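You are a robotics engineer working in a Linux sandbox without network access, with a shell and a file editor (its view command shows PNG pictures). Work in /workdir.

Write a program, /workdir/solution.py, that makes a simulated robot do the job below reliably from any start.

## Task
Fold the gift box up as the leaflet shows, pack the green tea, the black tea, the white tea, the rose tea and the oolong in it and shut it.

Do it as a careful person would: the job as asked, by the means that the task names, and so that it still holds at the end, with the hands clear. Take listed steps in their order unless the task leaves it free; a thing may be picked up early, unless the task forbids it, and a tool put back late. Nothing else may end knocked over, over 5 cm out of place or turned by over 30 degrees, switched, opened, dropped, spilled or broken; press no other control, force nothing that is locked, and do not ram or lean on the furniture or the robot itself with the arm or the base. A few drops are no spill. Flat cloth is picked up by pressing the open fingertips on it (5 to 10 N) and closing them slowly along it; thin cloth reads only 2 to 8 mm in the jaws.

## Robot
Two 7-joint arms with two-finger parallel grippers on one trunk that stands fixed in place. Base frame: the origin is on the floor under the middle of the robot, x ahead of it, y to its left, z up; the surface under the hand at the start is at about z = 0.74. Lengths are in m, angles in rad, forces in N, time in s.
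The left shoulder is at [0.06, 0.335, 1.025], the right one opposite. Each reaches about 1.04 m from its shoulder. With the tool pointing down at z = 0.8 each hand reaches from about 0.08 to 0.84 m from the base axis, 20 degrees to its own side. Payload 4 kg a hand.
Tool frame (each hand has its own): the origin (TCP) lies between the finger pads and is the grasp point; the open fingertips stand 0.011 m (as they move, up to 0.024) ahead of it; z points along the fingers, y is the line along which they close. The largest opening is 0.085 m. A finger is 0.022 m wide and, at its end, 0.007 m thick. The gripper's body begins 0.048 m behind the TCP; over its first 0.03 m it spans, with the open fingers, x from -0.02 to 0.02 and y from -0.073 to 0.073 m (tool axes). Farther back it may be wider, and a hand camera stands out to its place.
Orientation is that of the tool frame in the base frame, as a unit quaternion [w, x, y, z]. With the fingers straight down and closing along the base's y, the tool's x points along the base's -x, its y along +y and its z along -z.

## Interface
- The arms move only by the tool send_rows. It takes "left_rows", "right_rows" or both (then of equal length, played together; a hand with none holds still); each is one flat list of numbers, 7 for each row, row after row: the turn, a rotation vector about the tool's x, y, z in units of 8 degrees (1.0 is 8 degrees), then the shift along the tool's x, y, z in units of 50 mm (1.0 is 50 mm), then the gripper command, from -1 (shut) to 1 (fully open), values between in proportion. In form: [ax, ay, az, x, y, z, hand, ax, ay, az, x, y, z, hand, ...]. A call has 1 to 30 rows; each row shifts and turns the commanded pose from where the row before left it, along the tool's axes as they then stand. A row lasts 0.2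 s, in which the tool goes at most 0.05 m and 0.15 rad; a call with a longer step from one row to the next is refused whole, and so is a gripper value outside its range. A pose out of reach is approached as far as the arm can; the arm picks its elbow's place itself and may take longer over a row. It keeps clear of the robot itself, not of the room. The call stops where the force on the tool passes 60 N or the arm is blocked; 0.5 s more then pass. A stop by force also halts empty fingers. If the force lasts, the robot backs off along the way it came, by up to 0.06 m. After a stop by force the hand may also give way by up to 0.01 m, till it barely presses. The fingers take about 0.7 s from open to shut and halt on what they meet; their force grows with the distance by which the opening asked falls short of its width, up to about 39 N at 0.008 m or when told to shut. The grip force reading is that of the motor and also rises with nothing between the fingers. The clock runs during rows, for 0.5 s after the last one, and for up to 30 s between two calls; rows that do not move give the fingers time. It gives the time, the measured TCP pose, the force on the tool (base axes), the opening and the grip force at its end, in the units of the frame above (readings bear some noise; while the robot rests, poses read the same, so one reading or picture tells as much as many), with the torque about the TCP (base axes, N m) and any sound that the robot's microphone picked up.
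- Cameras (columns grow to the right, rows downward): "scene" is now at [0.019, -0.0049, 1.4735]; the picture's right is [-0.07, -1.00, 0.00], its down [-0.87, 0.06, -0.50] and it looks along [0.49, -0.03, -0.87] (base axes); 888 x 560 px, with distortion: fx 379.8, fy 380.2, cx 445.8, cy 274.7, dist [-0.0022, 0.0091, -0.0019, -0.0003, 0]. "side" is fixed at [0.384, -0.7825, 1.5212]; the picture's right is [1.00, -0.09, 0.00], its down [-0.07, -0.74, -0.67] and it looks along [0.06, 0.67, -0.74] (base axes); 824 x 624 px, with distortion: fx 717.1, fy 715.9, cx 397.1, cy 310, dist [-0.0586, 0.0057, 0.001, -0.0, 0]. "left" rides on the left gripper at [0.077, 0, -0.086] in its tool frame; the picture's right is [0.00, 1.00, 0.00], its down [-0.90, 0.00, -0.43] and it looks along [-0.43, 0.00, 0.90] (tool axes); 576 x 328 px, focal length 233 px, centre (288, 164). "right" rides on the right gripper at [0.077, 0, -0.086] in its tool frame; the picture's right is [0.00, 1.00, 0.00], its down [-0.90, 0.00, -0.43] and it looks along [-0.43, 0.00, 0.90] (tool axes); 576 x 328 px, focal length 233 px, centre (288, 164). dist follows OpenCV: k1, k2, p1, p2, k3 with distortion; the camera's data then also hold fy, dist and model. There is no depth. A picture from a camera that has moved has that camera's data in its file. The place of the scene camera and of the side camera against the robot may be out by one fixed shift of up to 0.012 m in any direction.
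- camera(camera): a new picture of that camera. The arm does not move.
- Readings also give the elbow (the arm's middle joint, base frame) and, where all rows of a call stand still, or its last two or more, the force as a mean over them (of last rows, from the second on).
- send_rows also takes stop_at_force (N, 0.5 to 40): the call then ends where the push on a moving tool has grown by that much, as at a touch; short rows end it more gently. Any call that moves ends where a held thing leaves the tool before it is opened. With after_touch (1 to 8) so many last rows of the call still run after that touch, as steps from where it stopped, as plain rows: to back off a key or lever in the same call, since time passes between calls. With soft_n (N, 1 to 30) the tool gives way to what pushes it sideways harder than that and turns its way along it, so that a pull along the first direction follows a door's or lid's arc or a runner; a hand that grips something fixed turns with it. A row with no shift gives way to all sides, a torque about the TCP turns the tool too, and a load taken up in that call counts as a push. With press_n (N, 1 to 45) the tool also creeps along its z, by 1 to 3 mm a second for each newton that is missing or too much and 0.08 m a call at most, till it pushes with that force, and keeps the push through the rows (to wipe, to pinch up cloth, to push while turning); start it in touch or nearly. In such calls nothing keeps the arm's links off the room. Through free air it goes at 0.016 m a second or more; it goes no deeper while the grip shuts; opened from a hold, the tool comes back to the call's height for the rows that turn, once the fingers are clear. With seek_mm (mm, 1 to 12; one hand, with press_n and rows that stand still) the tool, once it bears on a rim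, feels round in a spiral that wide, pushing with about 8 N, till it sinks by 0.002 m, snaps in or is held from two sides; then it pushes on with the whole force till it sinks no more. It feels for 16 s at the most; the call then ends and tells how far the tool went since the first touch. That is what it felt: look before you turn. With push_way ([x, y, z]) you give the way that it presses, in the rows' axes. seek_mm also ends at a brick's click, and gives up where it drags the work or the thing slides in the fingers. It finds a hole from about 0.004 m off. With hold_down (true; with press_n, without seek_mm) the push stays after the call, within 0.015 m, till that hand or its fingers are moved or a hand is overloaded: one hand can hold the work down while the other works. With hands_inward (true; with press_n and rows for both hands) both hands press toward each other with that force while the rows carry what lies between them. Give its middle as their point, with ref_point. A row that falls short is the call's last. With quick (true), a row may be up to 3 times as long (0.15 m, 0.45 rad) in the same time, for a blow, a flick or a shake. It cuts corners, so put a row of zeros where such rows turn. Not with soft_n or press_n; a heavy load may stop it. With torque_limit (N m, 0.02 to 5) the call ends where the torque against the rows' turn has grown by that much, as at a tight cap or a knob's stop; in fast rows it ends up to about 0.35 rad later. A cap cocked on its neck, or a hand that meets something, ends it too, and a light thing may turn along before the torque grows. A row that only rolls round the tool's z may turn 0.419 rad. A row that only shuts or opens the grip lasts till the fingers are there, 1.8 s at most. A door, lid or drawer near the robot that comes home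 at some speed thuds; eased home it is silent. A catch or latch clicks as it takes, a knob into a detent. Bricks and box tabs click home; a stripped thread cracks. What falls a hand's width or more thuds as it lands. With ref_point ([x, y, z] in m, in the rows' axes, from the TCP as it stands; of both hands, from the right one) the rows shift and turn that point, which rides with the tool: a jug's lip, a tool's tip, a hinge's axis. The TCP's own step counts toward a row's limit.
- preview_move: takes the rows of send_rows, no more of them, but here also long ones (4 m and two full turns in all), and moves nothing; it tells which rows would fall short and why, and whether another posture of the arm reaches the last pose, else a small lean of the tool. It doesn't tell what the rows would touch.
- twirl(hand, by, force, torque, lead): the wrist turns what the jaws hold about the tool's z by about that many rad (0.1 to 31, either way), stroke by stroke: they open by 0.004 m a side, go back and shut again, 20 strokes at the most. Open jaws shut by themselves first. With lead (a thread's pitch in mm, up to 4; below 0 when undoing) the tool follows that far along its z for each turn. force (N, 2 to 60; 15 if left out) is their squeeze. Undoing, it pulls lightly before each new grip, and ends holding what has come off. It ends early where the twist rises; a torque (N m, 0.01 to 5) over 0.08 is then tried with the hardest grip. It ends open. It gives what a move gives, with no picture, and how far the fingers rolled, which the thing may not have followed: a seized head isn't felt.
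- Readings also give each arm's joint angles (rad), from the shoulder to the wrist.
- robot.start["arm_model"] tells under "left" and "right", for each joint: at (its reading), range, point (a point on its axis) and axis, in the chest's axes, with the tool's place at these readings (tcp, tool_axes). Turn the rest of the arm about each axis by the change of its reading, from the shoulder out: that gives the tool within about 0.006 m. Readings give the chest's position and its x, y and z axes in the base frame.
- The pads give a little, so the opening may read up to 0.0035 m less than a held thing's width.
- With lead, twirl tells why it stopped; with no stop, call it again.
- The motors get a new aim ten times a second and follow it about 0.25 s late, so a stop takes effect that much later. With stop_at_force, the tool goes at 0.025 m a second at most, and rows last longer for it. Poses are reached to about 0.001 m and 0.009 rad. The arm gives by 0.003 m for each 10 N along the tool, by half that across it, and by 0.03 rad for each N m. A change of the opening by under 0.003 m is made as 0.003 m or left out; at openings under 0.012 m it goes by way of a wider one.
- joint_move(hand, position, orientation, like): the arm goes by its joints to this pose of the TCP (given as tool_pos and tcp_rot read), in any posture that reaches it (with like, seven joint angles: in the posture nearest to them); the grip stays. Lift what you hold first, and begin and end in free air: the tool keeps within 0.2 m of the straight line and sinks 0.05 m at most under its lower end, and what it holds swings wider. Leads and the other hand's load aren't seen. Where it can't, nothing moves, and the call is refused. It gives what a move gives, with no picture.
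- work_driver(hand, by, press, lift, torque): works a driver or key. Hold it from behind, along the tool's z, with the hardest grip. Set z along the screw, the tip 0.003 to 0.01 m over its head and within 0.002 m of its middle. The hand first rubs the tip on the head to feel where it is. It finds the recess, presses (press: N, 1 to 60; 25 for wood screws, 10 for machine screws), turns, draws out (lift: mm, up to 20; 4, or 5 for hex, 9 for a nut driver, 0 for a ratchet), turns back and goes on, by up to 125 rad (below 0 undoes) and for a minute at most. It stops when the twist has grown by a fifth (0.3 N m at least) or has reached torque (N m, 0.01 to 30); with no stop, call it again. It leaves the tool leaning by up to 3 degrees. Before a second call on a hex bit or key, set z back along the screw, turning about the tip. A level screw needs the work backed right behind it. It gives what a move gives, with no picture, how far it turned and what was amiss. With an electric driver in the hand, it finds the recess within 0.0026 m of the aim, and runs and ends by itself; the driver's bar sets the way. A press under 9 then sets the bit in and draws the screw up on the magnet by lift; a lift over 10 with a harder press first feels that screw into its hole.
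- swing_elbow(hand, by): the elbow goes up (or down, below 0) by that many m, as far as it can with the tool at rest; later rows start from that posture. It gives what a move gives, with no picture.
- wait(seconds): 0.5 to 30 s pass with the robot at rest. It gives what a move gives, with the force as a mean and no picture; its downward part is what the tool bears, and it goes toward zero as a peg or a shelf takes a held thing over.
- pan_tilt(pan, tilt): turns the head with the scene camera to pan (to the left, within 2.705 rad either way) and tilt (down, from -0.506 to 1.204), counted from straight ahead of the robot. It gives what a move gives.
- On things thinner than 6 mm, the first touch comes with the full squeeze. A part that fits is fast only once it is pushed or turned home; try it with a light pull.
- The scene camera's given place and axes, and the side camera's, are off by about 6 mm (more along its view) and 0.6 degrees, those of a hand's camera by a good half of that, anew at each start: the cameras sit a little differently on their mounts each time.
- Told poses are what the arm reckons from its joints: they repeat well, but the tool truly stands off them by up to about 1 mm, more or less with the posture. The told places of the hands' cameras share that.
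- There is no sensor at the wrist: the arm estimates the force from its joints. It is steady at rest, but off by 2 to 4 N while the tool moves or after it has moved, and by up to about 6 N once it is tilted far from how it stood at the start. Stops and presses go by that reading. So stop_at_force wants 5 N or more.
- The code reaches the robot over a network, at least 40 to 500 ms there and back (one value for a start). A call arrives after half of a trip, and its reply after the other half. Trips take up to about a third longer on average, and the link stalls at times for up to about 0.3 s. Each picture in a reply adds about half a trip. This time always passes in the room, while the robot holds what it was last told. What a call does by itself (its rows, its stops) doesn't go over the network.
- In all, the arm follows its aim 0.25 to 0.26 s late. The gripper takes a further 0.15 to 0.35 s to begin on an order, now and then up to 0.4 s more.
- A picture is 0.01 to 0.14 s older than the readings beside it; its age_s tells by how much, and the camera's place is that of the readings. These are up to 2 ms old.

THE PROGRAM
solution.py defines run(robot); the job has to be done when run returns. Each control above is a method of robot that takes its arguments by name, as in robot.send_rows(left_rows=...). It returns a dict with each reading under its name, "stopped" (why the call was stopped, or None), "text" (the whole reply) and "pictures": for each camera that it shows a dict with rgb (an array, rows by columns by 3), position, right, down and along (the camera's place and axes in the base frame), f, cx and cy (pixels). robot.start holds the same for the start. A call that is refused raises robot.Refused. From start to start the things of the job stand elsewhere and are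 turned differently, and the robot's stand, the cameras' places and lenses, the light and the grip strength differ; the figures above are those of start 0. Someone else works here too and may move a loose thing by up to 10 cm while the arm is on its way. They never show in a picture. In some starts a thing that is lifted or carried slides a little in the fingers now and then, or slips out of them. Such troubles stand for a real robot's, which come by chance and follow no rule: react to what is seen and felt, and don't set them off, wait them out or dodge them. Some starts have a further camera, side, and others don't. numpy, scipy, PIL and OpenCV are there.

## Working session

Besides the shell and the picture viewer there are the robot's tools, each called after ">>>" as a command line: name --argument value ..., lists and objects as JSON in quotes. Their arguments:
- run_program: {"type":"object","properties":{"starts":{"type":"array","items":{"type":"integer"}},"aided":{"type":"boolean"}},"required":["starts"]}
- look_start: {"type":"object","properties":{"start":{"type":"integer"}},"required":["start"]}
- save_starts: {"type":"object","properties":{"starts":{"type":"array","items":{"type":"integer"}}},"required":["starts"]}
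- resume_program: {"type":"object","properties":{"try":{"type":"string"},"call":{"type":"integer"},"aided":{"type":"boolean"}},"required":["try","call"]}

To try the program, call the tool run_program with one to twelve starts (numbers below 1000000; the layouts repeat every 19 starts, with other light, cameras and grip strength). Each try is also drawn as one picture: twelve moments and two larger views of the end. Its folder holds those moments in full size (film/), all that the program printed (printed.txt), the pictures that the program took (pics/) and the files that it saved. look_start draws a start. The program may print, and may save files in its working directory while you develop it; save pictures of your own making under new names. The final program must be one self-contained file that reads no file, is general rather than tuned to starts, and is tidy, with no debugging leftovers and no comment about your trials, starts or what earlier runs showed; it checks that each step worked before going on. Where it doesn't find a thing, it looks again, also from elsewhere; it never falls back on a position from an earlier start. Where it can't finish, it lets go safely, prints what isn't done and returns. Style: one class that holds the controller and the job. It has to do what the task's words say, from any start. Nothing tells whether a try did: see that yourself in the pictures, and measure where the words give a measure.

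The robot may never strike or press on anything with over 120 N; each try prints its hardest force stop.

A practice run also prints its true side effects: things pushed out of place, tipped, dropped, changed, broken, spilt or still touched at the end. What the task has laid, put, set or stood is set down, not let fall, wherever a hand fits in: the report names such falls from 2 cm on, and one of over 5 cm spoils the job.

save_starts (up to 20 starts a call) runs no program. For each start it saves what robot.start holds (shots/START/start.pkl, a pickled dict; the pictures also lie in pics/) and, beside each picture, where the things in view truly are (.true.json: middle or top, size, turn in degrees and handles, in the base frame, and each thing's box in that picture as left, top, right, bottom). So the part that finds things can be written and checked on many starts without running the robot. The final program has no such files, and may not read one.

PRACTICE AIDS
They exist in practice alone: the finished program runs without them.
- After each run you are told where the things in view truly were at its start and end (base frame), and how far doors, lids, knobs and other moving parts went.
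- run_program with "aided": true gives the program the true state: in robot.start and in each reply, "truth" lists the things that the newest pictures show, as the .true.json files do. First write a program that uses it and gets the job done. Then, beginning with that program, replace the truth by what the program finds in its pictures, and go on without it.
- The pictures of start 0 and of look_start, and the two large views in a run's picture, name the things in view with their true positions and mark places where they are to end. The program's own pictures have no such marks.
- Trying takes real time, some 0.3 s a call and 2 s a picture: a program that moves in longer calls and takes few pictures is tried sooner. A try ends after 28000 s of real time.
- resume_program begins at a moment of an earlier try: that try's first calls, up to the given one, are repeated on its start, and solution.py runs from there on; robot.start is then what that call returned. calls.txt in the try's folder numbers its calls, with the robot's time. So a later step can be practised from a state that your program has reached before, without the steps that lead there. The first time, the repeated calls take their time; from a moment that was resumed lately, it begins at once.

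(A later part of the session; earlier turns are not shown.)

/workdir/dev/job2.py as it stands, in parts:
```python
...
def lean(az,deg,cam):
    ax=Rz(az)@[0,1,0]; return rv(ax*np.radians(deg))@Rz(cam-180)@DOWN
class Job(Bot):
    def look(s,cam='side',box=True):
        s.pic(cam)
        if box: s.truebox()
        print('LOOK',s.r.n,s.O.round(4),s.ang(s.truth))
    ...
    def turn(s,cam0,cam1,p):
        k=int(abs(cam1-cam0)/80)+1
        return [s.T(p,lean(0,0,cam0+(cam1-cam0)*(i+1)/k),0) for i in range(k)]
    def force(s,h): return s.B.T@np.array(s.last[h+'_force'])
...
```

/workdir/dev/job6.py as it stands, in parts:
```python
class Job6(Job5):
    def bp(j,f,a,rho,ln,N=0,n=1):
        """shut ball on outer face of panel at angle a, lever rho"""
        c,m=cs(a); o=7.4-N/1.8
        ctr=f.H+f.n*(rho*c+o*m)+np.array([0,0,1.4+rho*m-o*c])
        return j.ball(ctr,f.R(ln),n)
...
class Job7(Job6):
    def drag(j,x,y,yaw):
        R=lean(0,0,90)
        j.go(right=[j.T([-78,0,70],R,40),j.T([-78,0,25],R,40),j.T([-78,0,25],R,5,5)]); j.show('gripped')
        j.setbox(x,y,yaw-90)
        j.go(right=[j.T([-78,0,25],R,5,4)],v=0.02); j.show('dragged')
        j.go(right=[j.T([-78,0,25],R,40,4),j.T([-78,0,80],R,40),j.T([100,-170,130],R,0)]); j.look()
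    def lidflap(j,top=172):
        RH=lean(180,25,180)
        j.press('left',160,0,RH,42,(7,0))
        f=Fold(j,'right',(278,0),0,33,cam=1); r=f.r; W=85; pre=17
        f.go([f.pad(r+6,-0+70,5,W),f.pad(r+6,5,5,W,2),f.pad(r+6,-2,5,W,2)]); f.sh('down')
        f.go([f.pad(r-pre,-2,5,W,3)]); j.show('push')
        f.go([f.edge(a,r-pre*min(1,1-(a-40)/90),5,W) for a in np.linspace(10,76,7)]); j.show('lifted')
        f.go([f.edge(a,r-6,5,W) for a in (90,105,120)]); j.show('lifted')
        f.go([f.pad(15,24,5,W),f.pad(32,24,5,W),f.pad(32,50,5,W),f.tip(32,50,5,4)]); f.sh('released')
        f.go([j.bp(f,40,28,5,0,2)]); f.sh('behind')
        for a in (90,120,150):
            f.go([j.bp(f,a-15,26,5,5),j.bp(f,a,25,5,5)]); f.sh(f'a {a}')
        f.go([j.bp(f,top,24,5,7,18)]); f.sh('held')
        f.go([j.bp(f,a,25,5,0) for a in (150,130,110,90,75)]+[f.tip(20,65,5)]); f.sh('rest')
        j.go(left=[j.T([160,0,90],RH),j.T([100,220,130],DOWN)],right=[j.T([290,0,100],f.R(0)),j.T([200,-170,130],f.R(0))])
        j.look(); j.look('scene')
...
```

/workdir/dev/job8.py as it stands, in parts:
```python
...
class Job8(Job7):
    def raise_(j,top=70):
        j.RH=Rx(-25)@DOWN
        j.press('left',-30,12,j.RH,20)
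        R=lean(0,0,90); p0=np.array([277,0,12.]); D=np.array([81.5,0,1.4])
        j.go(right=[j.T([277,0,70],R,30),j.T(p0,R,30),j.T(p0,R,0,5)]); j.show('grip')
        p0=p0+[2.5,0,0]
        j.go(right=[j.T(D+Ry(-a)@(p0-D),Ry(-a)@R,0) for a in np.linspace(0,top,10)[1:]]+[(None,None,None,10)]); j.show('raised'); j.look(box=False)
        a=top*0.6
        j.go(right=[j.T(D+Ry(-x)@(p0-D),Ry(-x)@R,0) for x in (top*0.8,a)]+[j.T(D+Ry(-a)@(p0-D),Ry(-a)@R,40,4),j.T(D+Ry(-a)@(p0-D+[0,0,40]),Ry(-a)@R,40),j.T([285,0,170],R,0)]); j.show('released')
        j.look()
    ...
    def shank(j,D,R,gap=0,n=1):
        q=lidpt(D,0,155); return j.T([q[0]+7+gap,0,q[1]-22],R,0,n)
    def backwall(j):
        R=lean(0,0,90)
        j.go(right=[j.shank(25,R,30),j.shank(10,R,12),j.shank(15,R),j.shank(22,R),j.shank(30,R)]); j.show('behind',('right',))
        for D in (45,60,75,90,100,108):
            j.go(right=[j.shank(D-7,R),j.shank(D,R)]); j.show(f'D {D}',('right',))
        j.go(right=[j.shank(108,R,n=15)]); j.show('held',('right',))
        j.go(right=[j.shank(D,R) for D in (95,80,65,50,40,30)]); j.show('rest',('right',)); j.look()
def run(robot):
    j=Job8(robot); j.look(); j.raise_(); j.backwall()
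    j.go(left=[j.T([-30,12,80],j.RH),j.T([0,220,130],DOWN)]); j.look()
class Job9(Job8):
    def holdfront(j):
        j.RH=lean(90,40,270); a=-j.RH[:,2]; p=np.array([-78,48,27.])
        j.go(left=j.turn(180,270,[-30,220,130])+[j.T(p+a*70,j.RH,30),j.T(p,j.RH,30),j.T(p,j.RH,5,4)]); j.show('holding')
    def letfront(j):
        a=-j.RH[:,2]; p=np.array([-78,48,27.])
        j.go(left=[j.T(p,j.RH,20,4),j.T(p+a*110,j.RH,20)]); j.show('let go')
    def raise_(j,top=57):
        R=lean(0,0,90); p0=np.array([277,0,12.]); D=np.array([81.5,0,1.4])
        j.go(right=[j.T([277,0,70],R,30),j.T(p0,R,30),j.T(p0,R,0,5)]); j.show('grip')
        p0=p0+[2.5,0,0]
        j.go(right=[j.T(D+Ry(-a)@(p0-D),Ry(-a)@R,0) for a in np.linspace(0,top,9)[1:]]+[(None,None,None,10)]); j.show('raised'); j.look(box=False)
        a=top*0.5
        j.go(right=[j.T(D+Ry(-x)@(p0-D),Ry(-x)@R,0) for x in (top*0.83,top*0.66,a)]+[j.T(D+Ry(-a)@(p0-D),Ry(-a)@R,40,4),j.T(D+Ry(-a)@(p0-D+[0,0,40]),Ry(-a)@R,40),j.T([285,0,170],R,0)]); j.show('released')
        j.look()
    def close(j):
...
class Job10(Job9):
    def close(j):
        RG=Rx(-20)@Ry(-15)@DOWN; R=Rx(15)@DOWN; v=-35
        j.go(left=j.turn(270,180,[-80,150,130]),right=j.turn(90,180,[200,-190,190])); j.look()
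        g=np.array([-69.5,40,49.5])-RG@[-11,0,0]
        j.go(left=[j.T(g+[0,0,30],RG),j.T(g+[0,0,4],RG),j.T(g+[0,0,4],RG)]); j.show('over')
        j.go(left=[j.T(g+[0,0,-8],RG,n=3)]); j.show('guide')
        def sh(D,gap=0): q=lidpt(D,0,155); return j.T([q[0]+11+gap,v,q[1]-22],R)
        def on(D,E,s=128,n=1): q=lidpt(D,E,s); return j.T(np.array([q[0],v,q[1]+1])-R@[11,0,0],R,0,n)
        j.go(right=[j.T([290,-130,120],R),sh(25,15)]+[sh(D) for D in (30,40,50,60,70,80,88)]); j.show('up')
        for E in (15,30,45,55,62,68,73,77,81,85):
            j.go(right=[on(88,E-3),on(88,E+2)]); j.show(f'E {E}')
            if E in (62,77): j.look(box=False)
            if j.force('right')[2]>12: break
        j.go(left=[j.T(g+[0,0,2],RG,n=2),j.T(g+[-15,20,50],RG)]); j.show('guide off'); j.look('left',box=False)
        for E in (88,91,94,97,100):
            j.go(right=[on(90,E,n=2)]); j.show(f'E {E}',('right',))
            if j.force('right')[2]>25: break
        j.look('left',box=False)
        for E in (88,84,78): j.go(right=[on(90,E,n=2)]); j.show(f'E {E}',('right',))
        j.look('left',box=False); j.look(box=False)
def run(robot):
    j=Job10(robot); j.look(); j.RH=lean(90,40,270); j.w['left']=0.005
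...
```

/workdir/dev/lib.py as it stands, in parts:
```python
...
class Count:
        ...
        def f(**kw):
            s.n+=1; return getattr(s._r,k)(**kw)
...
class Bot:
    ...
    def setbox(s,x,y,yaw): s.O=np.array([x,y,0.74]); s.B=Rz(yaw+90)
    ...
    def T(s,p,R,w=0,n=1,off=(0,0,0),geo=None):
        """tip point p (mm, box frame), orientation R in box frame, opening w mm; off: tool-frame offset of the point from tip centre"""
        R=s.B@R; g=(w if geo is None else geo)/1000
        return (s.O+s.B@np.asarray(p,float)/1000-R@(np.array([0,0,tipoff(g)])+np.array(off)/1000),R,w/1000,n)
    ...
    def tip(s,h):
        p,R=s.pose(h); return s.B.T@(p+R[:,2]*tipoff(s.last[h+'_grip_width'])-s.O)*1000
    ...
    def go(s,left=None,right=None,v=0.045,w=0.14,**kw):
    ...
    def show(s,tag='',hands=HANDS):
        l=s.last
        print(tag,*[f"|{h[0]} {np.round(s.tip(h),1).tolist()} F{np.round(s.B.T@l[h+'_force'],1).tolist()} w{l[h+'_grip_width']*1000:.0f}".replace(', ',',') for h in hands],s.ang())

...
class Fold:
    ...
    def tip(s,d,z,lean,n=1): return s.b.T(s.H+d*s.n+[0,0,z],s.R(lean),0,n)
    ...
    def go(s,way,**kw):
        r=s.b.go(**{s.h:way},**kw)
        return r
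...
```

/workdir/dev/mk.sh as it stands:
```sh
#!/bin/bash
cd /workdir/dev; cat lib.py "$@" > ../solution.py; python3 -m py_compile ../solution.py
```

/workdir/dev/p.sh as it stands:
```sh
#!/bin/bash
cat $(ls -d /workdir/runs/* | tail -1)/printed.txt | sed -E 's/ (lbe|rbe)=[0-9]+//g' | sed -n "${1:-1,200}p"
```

```bash
cd /workdir
python3 - <<'E'
s=open('dev/job6.py').read()
s=s.replace("f.go([j.bp(f,40,28,5,0,2)]); f.sh('behind')","f.go([f.tip(42,50,5),f.tip(42,16,5),j.bp(f,50,28,5,0,2),j.bp(f,62,28,5,4)]); f.sh('behind')")
s=s.replace("for a in (90,120,150):\n            f.go([j.bp(f,a-15,26,5,5),j.bp(f,a,25,5,5)])","for a in (90,120):\n            f.go([j.bp(f,a-15,26,5,5),j.bp(f,a,25,5,5)])")
s=s.replace("for a in (150,130,110,90,75)]","for a in (110,90,75,60)]")
open('dev/job6.py','w').write(s)
s=open('dev/job8.py').read()
s=s.replace("j.T([277,0,70],R,30),j.T(p0,R,30),j.T(p0,R,0,5)]); j.show('grip')\n        p0","j.T([284,0,70],R,44),j.T(p0+[7,0,0],R,44),j.T(p0,R,0,5)]); j.show('grip')\n        p0")
s=s.replace("for D in (45,60,75,90,100,108):\n            j.go(right=[j.shank(D-7,R),j.shank(D,R)]); j.show(f'D {D}',('right',))","j.go(right=[j.shank(D,R) for D in (38,45,52,60,68,75,82,90,95,100,104,108)])")
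s=s.replace("""        for E in (15,30,45,55,62,68,73,77,81,85):
            j.go(right=[on(88,E-3),on(88,E+2)]); j.show(f'E {E}')
            if E in (62,77): j.look(box=False)""","""        j.go(right=[on(88,E) for E in (12,20,28,36,44,52)])
        for E in (58,63,68,73,77,81,85):
            j.go(right=[on(88,E-3),on(88,E+2)]); j.show(f'E {E}')""")
s=s.replace("if j.force('right')[2]>25: break","if j.force('right')[2]>12: break\n        j.go(right=[(None,None,None,25)])")
s=s.replace("j.look('left',box=False); j.look(box=False)\n","j.go(right=[on(90,60)]); j.look('left',box=False); j.r.wait(seconds=20); j.look('left',box=False); j.look(box=False)\n")
s+='''
def run(robot):
    j=Job10(robot); j.look()
    j.go(right=j.turn(180,90,[0,-170,130])); j.drag(0.37,-0.04,0); j.lidflap(128)
    j.holdfront(); j.raise_(); j.backwall()
    j.go(right=[j.T([290,0,85],lean(0,0,90)),j.T([290,-190,190],lean(0,0,90))])
    j.setbox(0.43,-0.04,-90); j.go(left=[j.T([-78,48,27],j.RH,5,4)],v=0.02); j.letfront(); j.look(); j.close()
'''
open('dev/job8.py','w').write(s)
E
dev/mk.sh job2.py job3.py job5.py job6.py job8.py
```

```text
(no output)
```

>>> resume_program --try "050_start12" --call 166 --aided true

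```text
start 12: the program ran to its end; ended at 401 s after 67 calls; force stops 3, the hardest at 71 N; side effects: gb box front is still touched; gb box lid is still touched; picture: runs/058_start12/film.png
truly, at the start (base frame, m): gift box middle [0.471, -0.014, 0.741], turned -84.0 degrees; green tea middle [0.501, 0.21, 0.748], turned 168.0 degrees; gift box inside top [0.473, -0.014, 0.743], turned -84.0 degrees; black tea middle [0.411, 0.303, 0.748], turned -75.0 degrees; white tea middle [0.583, 0.335, 0.748], turned 116.0 degrees; rose tea middle [0.588, -0.208, 0.748], turned -134.0 degrees; oolong middle [0.475, -0.318, 0.748], turned -174.0 degrees; gift box right side middle [0.482, -0.126, 0.741], turned to 0.0 degrees (shut 90.0, open 0.0); gift box right back ear middle [0.584, -0.116, 0.741], turned to 0.0 degrees (shut 90.0, open 0.0); gift box right front ear middle [0.378, -0.137, 0.741], turned to -0.0 degrees (shut 90.0, open 0.0); gift box back wall middle [0.574, -0.004, 0.741], turned to -0.0 degrees (shut 90.0, open 0.0); gift box right lid wing middle [0.685, -0.097, 0.741], turned to 0.0 degrees (shut 90.0, open 0.0); gift box front wall middle [0.368, -0.024, 0.741], turned to -0.0 degrees (shut 90.0, open 0.0); gift box left side middle [0.46, 0.099, 0.741], turned to 0.0 degrees (shut 90.0, open 0.0); gift box wall top middle [0.344, -0.027, 0.741], turned to -0.0 degrees (shut 90.0, open 0.0); gift box lid middle [0.671, 0.006, 0.741], turned to 0.0 degrees (shut 90.0, open 0.0)
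truly, at the end (base frame, m): gift box middle [0.285, -0.004, 0.735], turned -117.0 degrees; green tea middle [0.501, 0.21, 0.748], turned 168.0 degrees; gift box inside top [0.286, -0.004, 0.737], turned -117.0 degrees; black tea middle [0.411, 0.303, 0.748], turned -75.0 degrees; white tea middle [0.583, 0.335, 0.748], turned 116.0 degrees; rose tea middle [0.588, -0.208, 0.748], turned -134.0 degrees; oolong middle [0.475, -0.318, 0.748], turned -174.0 degrees; gift box lid middle [0.384, -0.072, 0.849], turned to 66.5 degrees (shut 90.0, open 0.0); gift box lid flap middle [0.365, -0.076, 0.93], turned to 74.2 degrees (shut 90.0, open 0.0); gift box left lid wing middle [0.409, 0.013, 0.865], turned to 85.8 degrees (shut 90.0, open 0.0); gift box left back ear middle [0.373, 0.02, 0.787], turned to 91.9 degrees (shut 90.0, open 0.0); gift box left side middle [0.319, 0.078, 0.769], turned to 89.4 degrees (shut 90.0, open 0.0); gift box right lid wing middle [0.33, -0.143, 0.84], turned to 85.2 degrees (shut 90.0, open 0.0); gift box back wall middle [0.371, -0.052, 0.766], turned to 6.4 degrees (shut 90.0, open 0.0); gift box right back ear middle [0.313, -0.099, 0.767], turned to 92.4 degrees (shut 90.0, open 0.0); gift box left front ear middle [0.241, 0.09, 0.744], turned to 89.5 degrees (shut 90.0, open 0.0)
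truly, parts that move: gift box right side turns from 90 (shut) to 0 (open) degrees: 0 at the start, 0 to 89.2 on the way, 89.1 at the end; gift box right back ear turns from 90 (shut) to 0 (open) degrees: 0 at the start, 0 to 102.6 on the way, 92.4 at the end; gift box right front ear turns from 90 (shut) to 0 (open) degrees: -0 at the start, -0 to -0 on the way, -0 at the end; gift box back wall turns from 90 (shut) to 0 (open) degrees: -0 at the start, -13 to 33.5 on the way, 6.4 at the end; gift box right lid wing turns from 90 (shut) to 0 (open) degrees: 0 at the start, 0 to 87.1 on the way, 85.2 at the end; gift box front wall turns from 90 (shut) to 0 (open) degrees: -0 at the start, -0 to 90.6 on the way, 89.3 at the end; gift box left side turns from 90 (shut) to 0 (open) degrees: 0 at the start, 0 to 89.4 on the way, 89.4 at the end; gift box wall top turns from 90 (shut) to 0 (open) degrees: -0 at the start, -0 to 89.5 on the way, 88.2 at the end
opped in row 2 (right hand): the force on the tool passed its limit at 71 N (the readings are from after the stop); the commanded pose is now the me
E 68 |l [-89.4,43.4,47.7] F[2.8,-0.8,1.5] w0 |r [-1.1,-33.2,128.2] F[2.3,-1.5,-0.3] w0 box[-145,31,-4]-120 lbe=93 l=36 D=60 ls=89 lf=74 llw=86 bw=34 rbe=94 rlw=85 wt=88
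E 73 |l [-90.3,43.1,48.4] F[1.8,-0.5,0.8] w0 |r [-26.5,-35.6,86.0] F[2.4,-1.7,0.8] w0 box[-144,32,-3]-120 l=47 D=59 lbe=92 ls=89 bw=32 llw=86 lf=98 rlw=85 rbe=92 wt=88
E 77 |l [-90.3,43.1,48.3] F[1.8,-0.5,0.7] w0 |r [-29.7,-35.0,78.1] F[2.8,-0.5,3.6] w0 box[-144,32,-2]-120 l=53 D=55 lbe=92 ls=89 bw=28 llw=86 lf=108 rlw=85 rbe=92 wt=88
E 81 |l [-90.3,43.1,48.4] F[2.0,-0.5,0.9] w0 |r [-30.2,-34.4,71.0] F[3.4,0.1,4.9] w0 box[-145,32,-2]-120 l=66 D=45 lbe=92 ls=89 bw=18 llw=86 lf=107 rlw=85 rbe=92 wt=88
E 85 |l [-90.3,43.1,48.4] F[2.1,-0.4,0.8] w0 |r [-31.4,-33.9,61.7] F[4.9,0.1,5.4] w0 box[-146,32,-1]-120 l=81 D=33 lbe=92 ls=89 bw=5 llw=86 lf=105 rlw=85 rbe=92 wt=88
guide off |l [-96.6,59.0,96.7] F[1.4,-2.1,1.2] w0 |r [-32.0,-34.2,61.3] F[4.1,0.0,4.9] w0 box[-146,32,-1]-120 l=82 D=32 bw=5 llw=86 lbe=92 ls=89 lf=104 rlw=85 rbe=92 wt=88
LOOK 54 [ 0.429 -0.039  0.74 ] box[-146,32,-1]-120 l=82 D=32 bw=5 llw=86 lbe=92 ls=89 lf=104 rlw=85 rbe=92 wt=88
E 88 |r [-33.2,-34.5,55.1] F[3.2,1.1,4.7] w0 box[-146,32,0]-120 l=92 D=25 bw=-4 llw=86 lbe=92 ls=89 lf=103 rbe=92 rlw=85 wt=88
E 91 |r [-33.1,-34.5,48.5] F[3.8,0.6,5.1] w0 box[-146,32,0]-120 l=101 D=17 bw=-13 llw=86 lbe=92 ls=89 rbe=92 lf=102 rlw=85 wt=88
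E 94 |r [-33.2,-33.3,45.8] F[3.5,1.4,14.3] w0 box[-146,32,-1]-120 l=101 D=16 bw=-13 llw=86 lbe=92 ls=89 rbe=92 lf=105 rlw=85 wt=88
LOOK 59 [ 0.429 -0.039  0.74 ] box[-146,32,-1]-120 l=101 D=16 bw=-13 llw=86 lbe=92 ls=89 rbe=92 lf=105 rlw=85 wt=88
E 88 |r [-34.5,-35.4,53.6] F[1.5,-0.7,1.1] w0 box[-146,32,1]-119 l=95 D=23 bw=-7 llw=86 lbe=92 ls=89 rbe=92 rlw=85 lf=102 wt=88
E 84 |r [-33.3,-35.2,62.1] F[2.6,-0.6,-0.2] w0 box[-145,33,1]-119 l=86 D=30 bw=1 llw=86 lbe=92 ls=89 lf=97 rlw=85 rbe=92 wt=88
E 78 |r [-30.2,-36.0,75.5] F[2.0,-1.1,-0.8] w0 box[-145,33,-4]-119 l=77 D=33 llw=86 bw=6 lbe=92 lf=78 rlw=85 ls=89 rbe=92 wt=88
LOOK 64 [ 0.429 -0.039  0.74 ] box[-144,35,-5]-117 l=67 D=37 lf=74 llw=86 lbe=92 ls=89 rlw=85 bw=6 rbe=92 lfe=90
LOOK 66 [ 0.429 -0.039  0.74 ] box[-144,35,-5]-117 l=66 D=37 lf=74 llw=86 lbe=92 ls=89 rlw=85 bw=6 rbe=92 lfe=90
LOOK 67 [ 0.429 -0.039  0.74 ] box[-144,35,-5]-117 l=66 D=37 lf=74 llw=86 lbe=92 ls=89 rlw=85 bw=6 rbe=92 lfe=90
```

```bash
cd /workdir; dev/p.sh | sed -E 's/ (iw|wt|fw|ls|rs|lfe|rfe)=[0-9]+//g' | cut -c1-170; ls runs/058*/pics
```

```text
LOOK 1 [ 0.448 -0.011  0.74 ] box[0,0,2]-82 rlw=86 llw=88
gripped |l [151.6,220.1,129.3] F[1.6,-0.9,-0.8] w0 |r [-78.3,0.1,25.4] F[0.1,-1.6,-0.1] w10 box[0,0,3]-82 llw=88
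dragged |l [197.5,268.1,129.3] F[1.7,-0.7,-0.7] w0 |r [-78.0,0.1,26.3] F[1.0,-0.6,-0.4] w10 box[0,0,4]-90 bw=-0 llw=88
LOOK 6 [ 0.37 -0.04  0.74] box[0,0,1]-90 rlw=86 llw=88
press [159.3   7.9 -23. ] n=4 |l [160.0,-1.2,6.3] F[-6.5,2.4,44.1] w0 box[0,0,2]-90 llw=88 rlw=86
down |r [274.4,-0.1,4.2] F[-0.1,-1.4,3.9] w85 box[0,0,2]-90 llw=88 rlw=86
push |l [158.8,-1.5,6.0] F[-7.9,3.0,44.8] w0 |r [267.3,-2.6,8.9] F[26.1,4.5,1.2] w86 box[-1,1,2]-90 lf=10 llw=88 rlw=86
lifted |l [158.6,-1.5,6.0] F[-7.9,2.8,43.9] w0 |r [250.0,-3.0,33.9] F[9.5,-1.6,6.5] w86 box[-1,1,2]-91 lf=61 rlw=86 llw=88
lifted |l [158.6,-1.5,6.0] F[-8.0,2.9,44.5] w0 |r [225.4,-1.2,31.7] F[5.3,0.6,2.6] w85 box[-1,1,2]-91 lf=109 llw=88 rlw=86
released |r [309.1,-0.7,50.7] F[-0.1,-1.2,-0.3] w0 box[-1,1,2]-91 lf=53 llw=88 rlw=86
behind |r [294.9,-0.9,18.0] F[3.0,-2.3,0.0] w0 box[-1,1,2]-91 lf=80 llw=88 rlw=86
a 90 |r [283.0,-0.8,20.7] F[4.2,-0.4,-1.5] w0 box[-1,1,2]-91 lf=102 llw=88 rlw=86
a 120 |r [270.5,-0.8,20.3] F[4.4,-0.7,0.9] w0 box[-1,1,2]-91 lf=125 llw=88 rlw=86
held |r [266.6,-0.8,18.4] F[4.6,-0.5,2.8] w0 box[-1,1,2]-91 lf=133 llw=88 rlw=86
rest |r [297.3,-0.0,64.8] F[1.3,-0.7,-0.7] w0 box[-1,1,2]-91 lf=74 llw=88 rlw=86
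LOOK 23 [ 0.368 -0.037  0.74 ] box[0,0,2]-90 rlw=86 llw=88 lf=74
LOOK 24 [ 0.368 -0.037  0.74 ] box[0,0,2]-90 rlw=86 llw=88 lf=74
holding |l [-78.7,48.5,27.9] F[0.7,-1.0,1.7] w10 |r [201.8,-174.0,130.6] F[0.7,0.3,0.1] w0 box[-1,1,2]-90 rlw=86
grip |l [-79.2,48.6,28.0] F[-0.3,-1.2,1.3] w10 |r [276.6,-0.7,11.4] F[3.1,-1.3,1.3] w3 box[-1,1,2]-90 lf=89 l=0 rlw=86 llw=88
raised |l [-78.4,48.2,28.2] F[-0.9,-0.3,1.1] w10 |r [180.1,-0.7,173.3] F[3.7,0.6,2.7] w3 box[0,1,3]-90 lf=86 l=14 D=47 llw=88 rlw=86
LOOK 28 [ 0.368 -0.037  0.74 ] box[0,1,3]-90 lf=86 l=14 D=47 llw=88 rlw=86
released |l [-78.3,48.3,28.1] F[-0.6,-1.0,1.8] w10 |r [284.7,-0.8,171.1] F[0.1,-1.9,-0.5] w0 box[0,1,2]-90 lf=74 l=-1 D=16 rlw=86
LOOK 30 [ 0.368 -0.036  0.74 ] box[0,0,2]-90 lf=74 l=-1 D=16 rlw=86
behind |r [264.4,-2.9,80.5] F[8.4,-1.2,1.8] w0 box[-6,0,2]-91 lf=88 l=3 D=23 llw=88 rlw=86
held |r [28.7,-0.9,168.2] F[1.6,-0.9,1.0] w0 box[-1,0,2]-90 lf=74 l=58 D=64 llw=88 rlw=86
rest |r [262.0,-2.1,77.8] F[3.9,-1.6,2.4] w0 box[-2,0,2]-90 lf=79 l=33 D=2 llw=88 rlw=86
LOOK 35 [ 0.366 -0.036  0.74 ] box[0,0,2]-90 lf=79 l=33 D=2 llw=88 rlw=86
let go |l [-77.5,118.9,112.8] F[0.0,-2.1,1.7] w20 |r [225.1,-186.6,189.7] F[0.0,-0.1,0.2] w0 box[-1,1,1]-90 rlw=86 lf=74 l=27 D=10 bw=10
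LOOK 39 [ 0.429 -0.039  0.74 ] box[0,0,1]-90 rlw=86 lf=74 l=27 D=10 bw=10
LOOK 41 [ 0.429 -0.039  0.74 ] box[0,0,1]-90 rlw=86 lf=74 l=27 D=10
over |l [-80.2,39.3,52.8] F[1.0,-0.6,1.7] w0 |r [199.9,-190.3,189.7] F[1.5,-0.3,-0.9] w0 box[0,0,1]-90 rlw=86 bw=10
guide |l [-79.2,39.1,45.6] F[1.5,2.5,12.9] w0 |r [199.8,-190.3,189.9] F[1.5,-0.4,-0.9] w0 box[0,0,1]-90 rlw=86 bw=10
up |l [-80.3,38.9,45.5] F[0.3,2.2,13.2] w0 |r [100.5,-35.4,177.9] F[3.4,-0.8,-0.3] w0 box[0,-1,3]-90 lf=74 l=50 D=49 rlw=86 llw=88
  STOP stopped in row 2 (right hand): the force on the tool passed its limit at 68 N (the readings are from after the stop); the commanded pose is now the me
E 58 |l [-86.7,41.7,46.5] F[0.6,0.7,4.0] w0 |r [9.1,-37.9,146.5] F[3.9,-0.8,0.6] w0 box[-17,-7,1]-99 lf=74 l=64 D=65 rlw=85 llw=86
  STOP stopped in row 2 (right hand): the force on the tool passed its limit at 65 N (the readings are from after the stop); the commanded pose is now the me
E 63 |l [-90.3,42.9,48.4] F[0.3,-0.6,2.5] w0 |r [0.5,-34.6,135.8] F[1.7,-2.1,1.0] w0 box[-32,-9,1]-105 lf=74 l=63 D=66 rlw=85 llw=85
  STOP stopped in row 2 (right hand): the force on the tool passed its limit at 71 N (the readings are from after the stop); the commanded pose is now the me
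E 68 |l [-89.4,43.4,47.7] F[2.8,-0.8,1.5] w0 |r [-1.1,-33.2,128.2] F[2.3,-1.5,-0.3] w0 box[-145,31,-4]-120 l=36 D=60 lf=74 llw=86 bw=34 rlw=85
E 73 |l [-90.3,43.1,48.4] F[1.8,-0.5,0.8] w0 |r [-26.5,-35.6,86.0] F[2.4,-1.7,0.8] w0 box[-144,32,-3]-120 l=47 D=59 bw=32 llw=86 lf=98 rlw=85
E 77 |l [-90.3,43.1,48.3] F[1.8,-0.5,0.7] w0 |r [-29.7,-35.0,78.1] F[2.8,-0.5,3.6] w0 box[-144,32,-2]-120 l=53 D=55 bw=28 llw=86 lf=108 rlw=85
E 81 |l [-90.3,43.1,48.4] F[2.0,-0.5,0.9] w0 |r [-30.2,-34.4,71.0] F[3.4,0.1,4.9] w0 box[-145,32,-2]-120 l=66 D=45 bw=18 llw=86 lf=107 rlw=85
E 85 |l [-90.3,43.1,48.4] F[2.1,-0.4,0.8] w0 |r [-31.4,-33.9,61.7] F[4.9,0.1,5.4] w0 box[-146,32,-1]-120 l=81 D=33 bw=5 llw=86 lf=105 rlw=85
guide off |l [-96.6,59.0,96.7] F[1.4,-2.1,1.2] w0 |r [-32.0,-34.2,61.3] F[4.1,0.0,4.9] w0 box[-146,32,-1]-120 l=82 D=32 bw=5 llw=86 lf=104 rlw=85
LOOK 54 [ 0.429 -0.039  0.74 ] box[-146,32,-1]-120 l=82 D=32 bw=5 llw=86 lf=104 rlw=85
E 88 |r [-33.2,-34.5,55.1] F[3.2,1.1,4.7] w0 box[-146,32,0]-120 l=92 D=25 bw=-4 llw=86 lf=103 rlw=85
E 91 |r [-33.1,-34.5,48.5] F[3.8,0.6,5.1] w0 box[-146,32,0]-120 l=101 D=17 bw=-13 llw=86 lf=102 rlw=85
E 94 |r [-33.2,-33.3,45.8] F[3.5,1.4,14.3] w0 box[-146,32,-1]-120 l=101 D=16 bw=-13 llw=86 lf=105 rlw=85
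LOOK 59 [ 0.429 -0.039  0.74 ] box[-146,32,-1]-120 l=101 D=16 bw=-13 llw=86 lf=105 rlw=85
E 88 |r [-34.5,-35.4,53.6] F[1.5,-0.7,1.1] w0 box[-146,32,1]-119 l=95 D=23 bw=-7 llw=86 rlw=85 lf=102
E 84 |r [-33.3,-35.2,62.1] F[2.6,-0.6,-0.2] w0 box[-145,33,1]-119 l=86 D=30 bw=1 llw=86 lf=97 rlw=85
E 78 |r [-30.2,-36.0,75.5] F[2.0,-1.1,-0.8] w0 box[-145,33,-4]-119 l=77 D=33 llw=86 bw=6 lf=78 rlw=85
LOOK 64 [ 0.429 -0.039  0.74 ] box[-144,35,-5]-117 l=67 D=37 lf=74 llw=86 rlw=85 bw=6
LOOK 66 [ 0.429 -0.039  0.74 ] box[-144,35,-5]-117 l=66 D=37 lf=74 llw=86 rlw=85 bw=6
LOOK 67 [ 0.429 -0.039  0.74 ] box[-144,35,-5]-117 l=66 D=37 lf=74 llw=86 rlw=85 bw=6
206_side.json
206_side.png
212_side.json
212_side.png
230_side.json
230_side.png
231_scene.json
231_scene.png
235_side.json
235_side.png
238_side.json
238_side.png
243_side.json
243_side.png
248_side.json
248_side.png
250_side.json
250_side.png
264_left.json
264_left.png
269_left.json
269_left.png
274_left.json
274_left.png
277_left.json
277_left.png
278_side.json
278_side.png
```

```bash
cd /workdir; ls dev runs | head -120; cat dev/mk.sh dev/p.sh
```

```text
dev:
e1.py
e2.py
e3.py
e4.py
e5.py
e6.py
job.py
job2.py
job3.py
job4.py
job5.py
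job6.py
job8.py
lib.py
mk.sh
mont.py
p.sh
r1.py
r10.py
r2.py
r3.py
r4.py
r5.py
r6.py
r7.py
r8.py
r9.py
top.py
vis.py

runs:
002_start0
003_start0
004_start0
005_start0
006_start0
007_start0
008_start0
009_start0
010_start0
011_start0
012_start0
013_start0
014_start0
015_start0
016_start0
017_start0
018_start12
019_start12
020_start12
021_start12
022_start12
023_start12
024_start12
025_start12
026_start12
027_start12
028_start12
029_start12
030_start12
031_start12
032_start12
033_start12
034_start12
035_start12
036_start12
037_start12
038_start12
039_start12
040_start12
041_start12
042_start12
043_start12
044_start12
045_start12
046_start12
047_start12
048_start12
049_start12
050_start12
051_start12
052_start12
053_start12
054_start12
055_start12
056_start12
057_start12
058_start12
#!/bin/bash
cd /workdir/dev; cat lib.py "$@" > ../solution.py; python3 -m py_compile ../solution.py
#!/bin/bash
cat $(ls -d /workdir/runs/* | tail -1)/printed.txt | sed -E 's/ (lbe|rbe)=[0-9]+//g' | sed -n "${1:-1,200}p"
```

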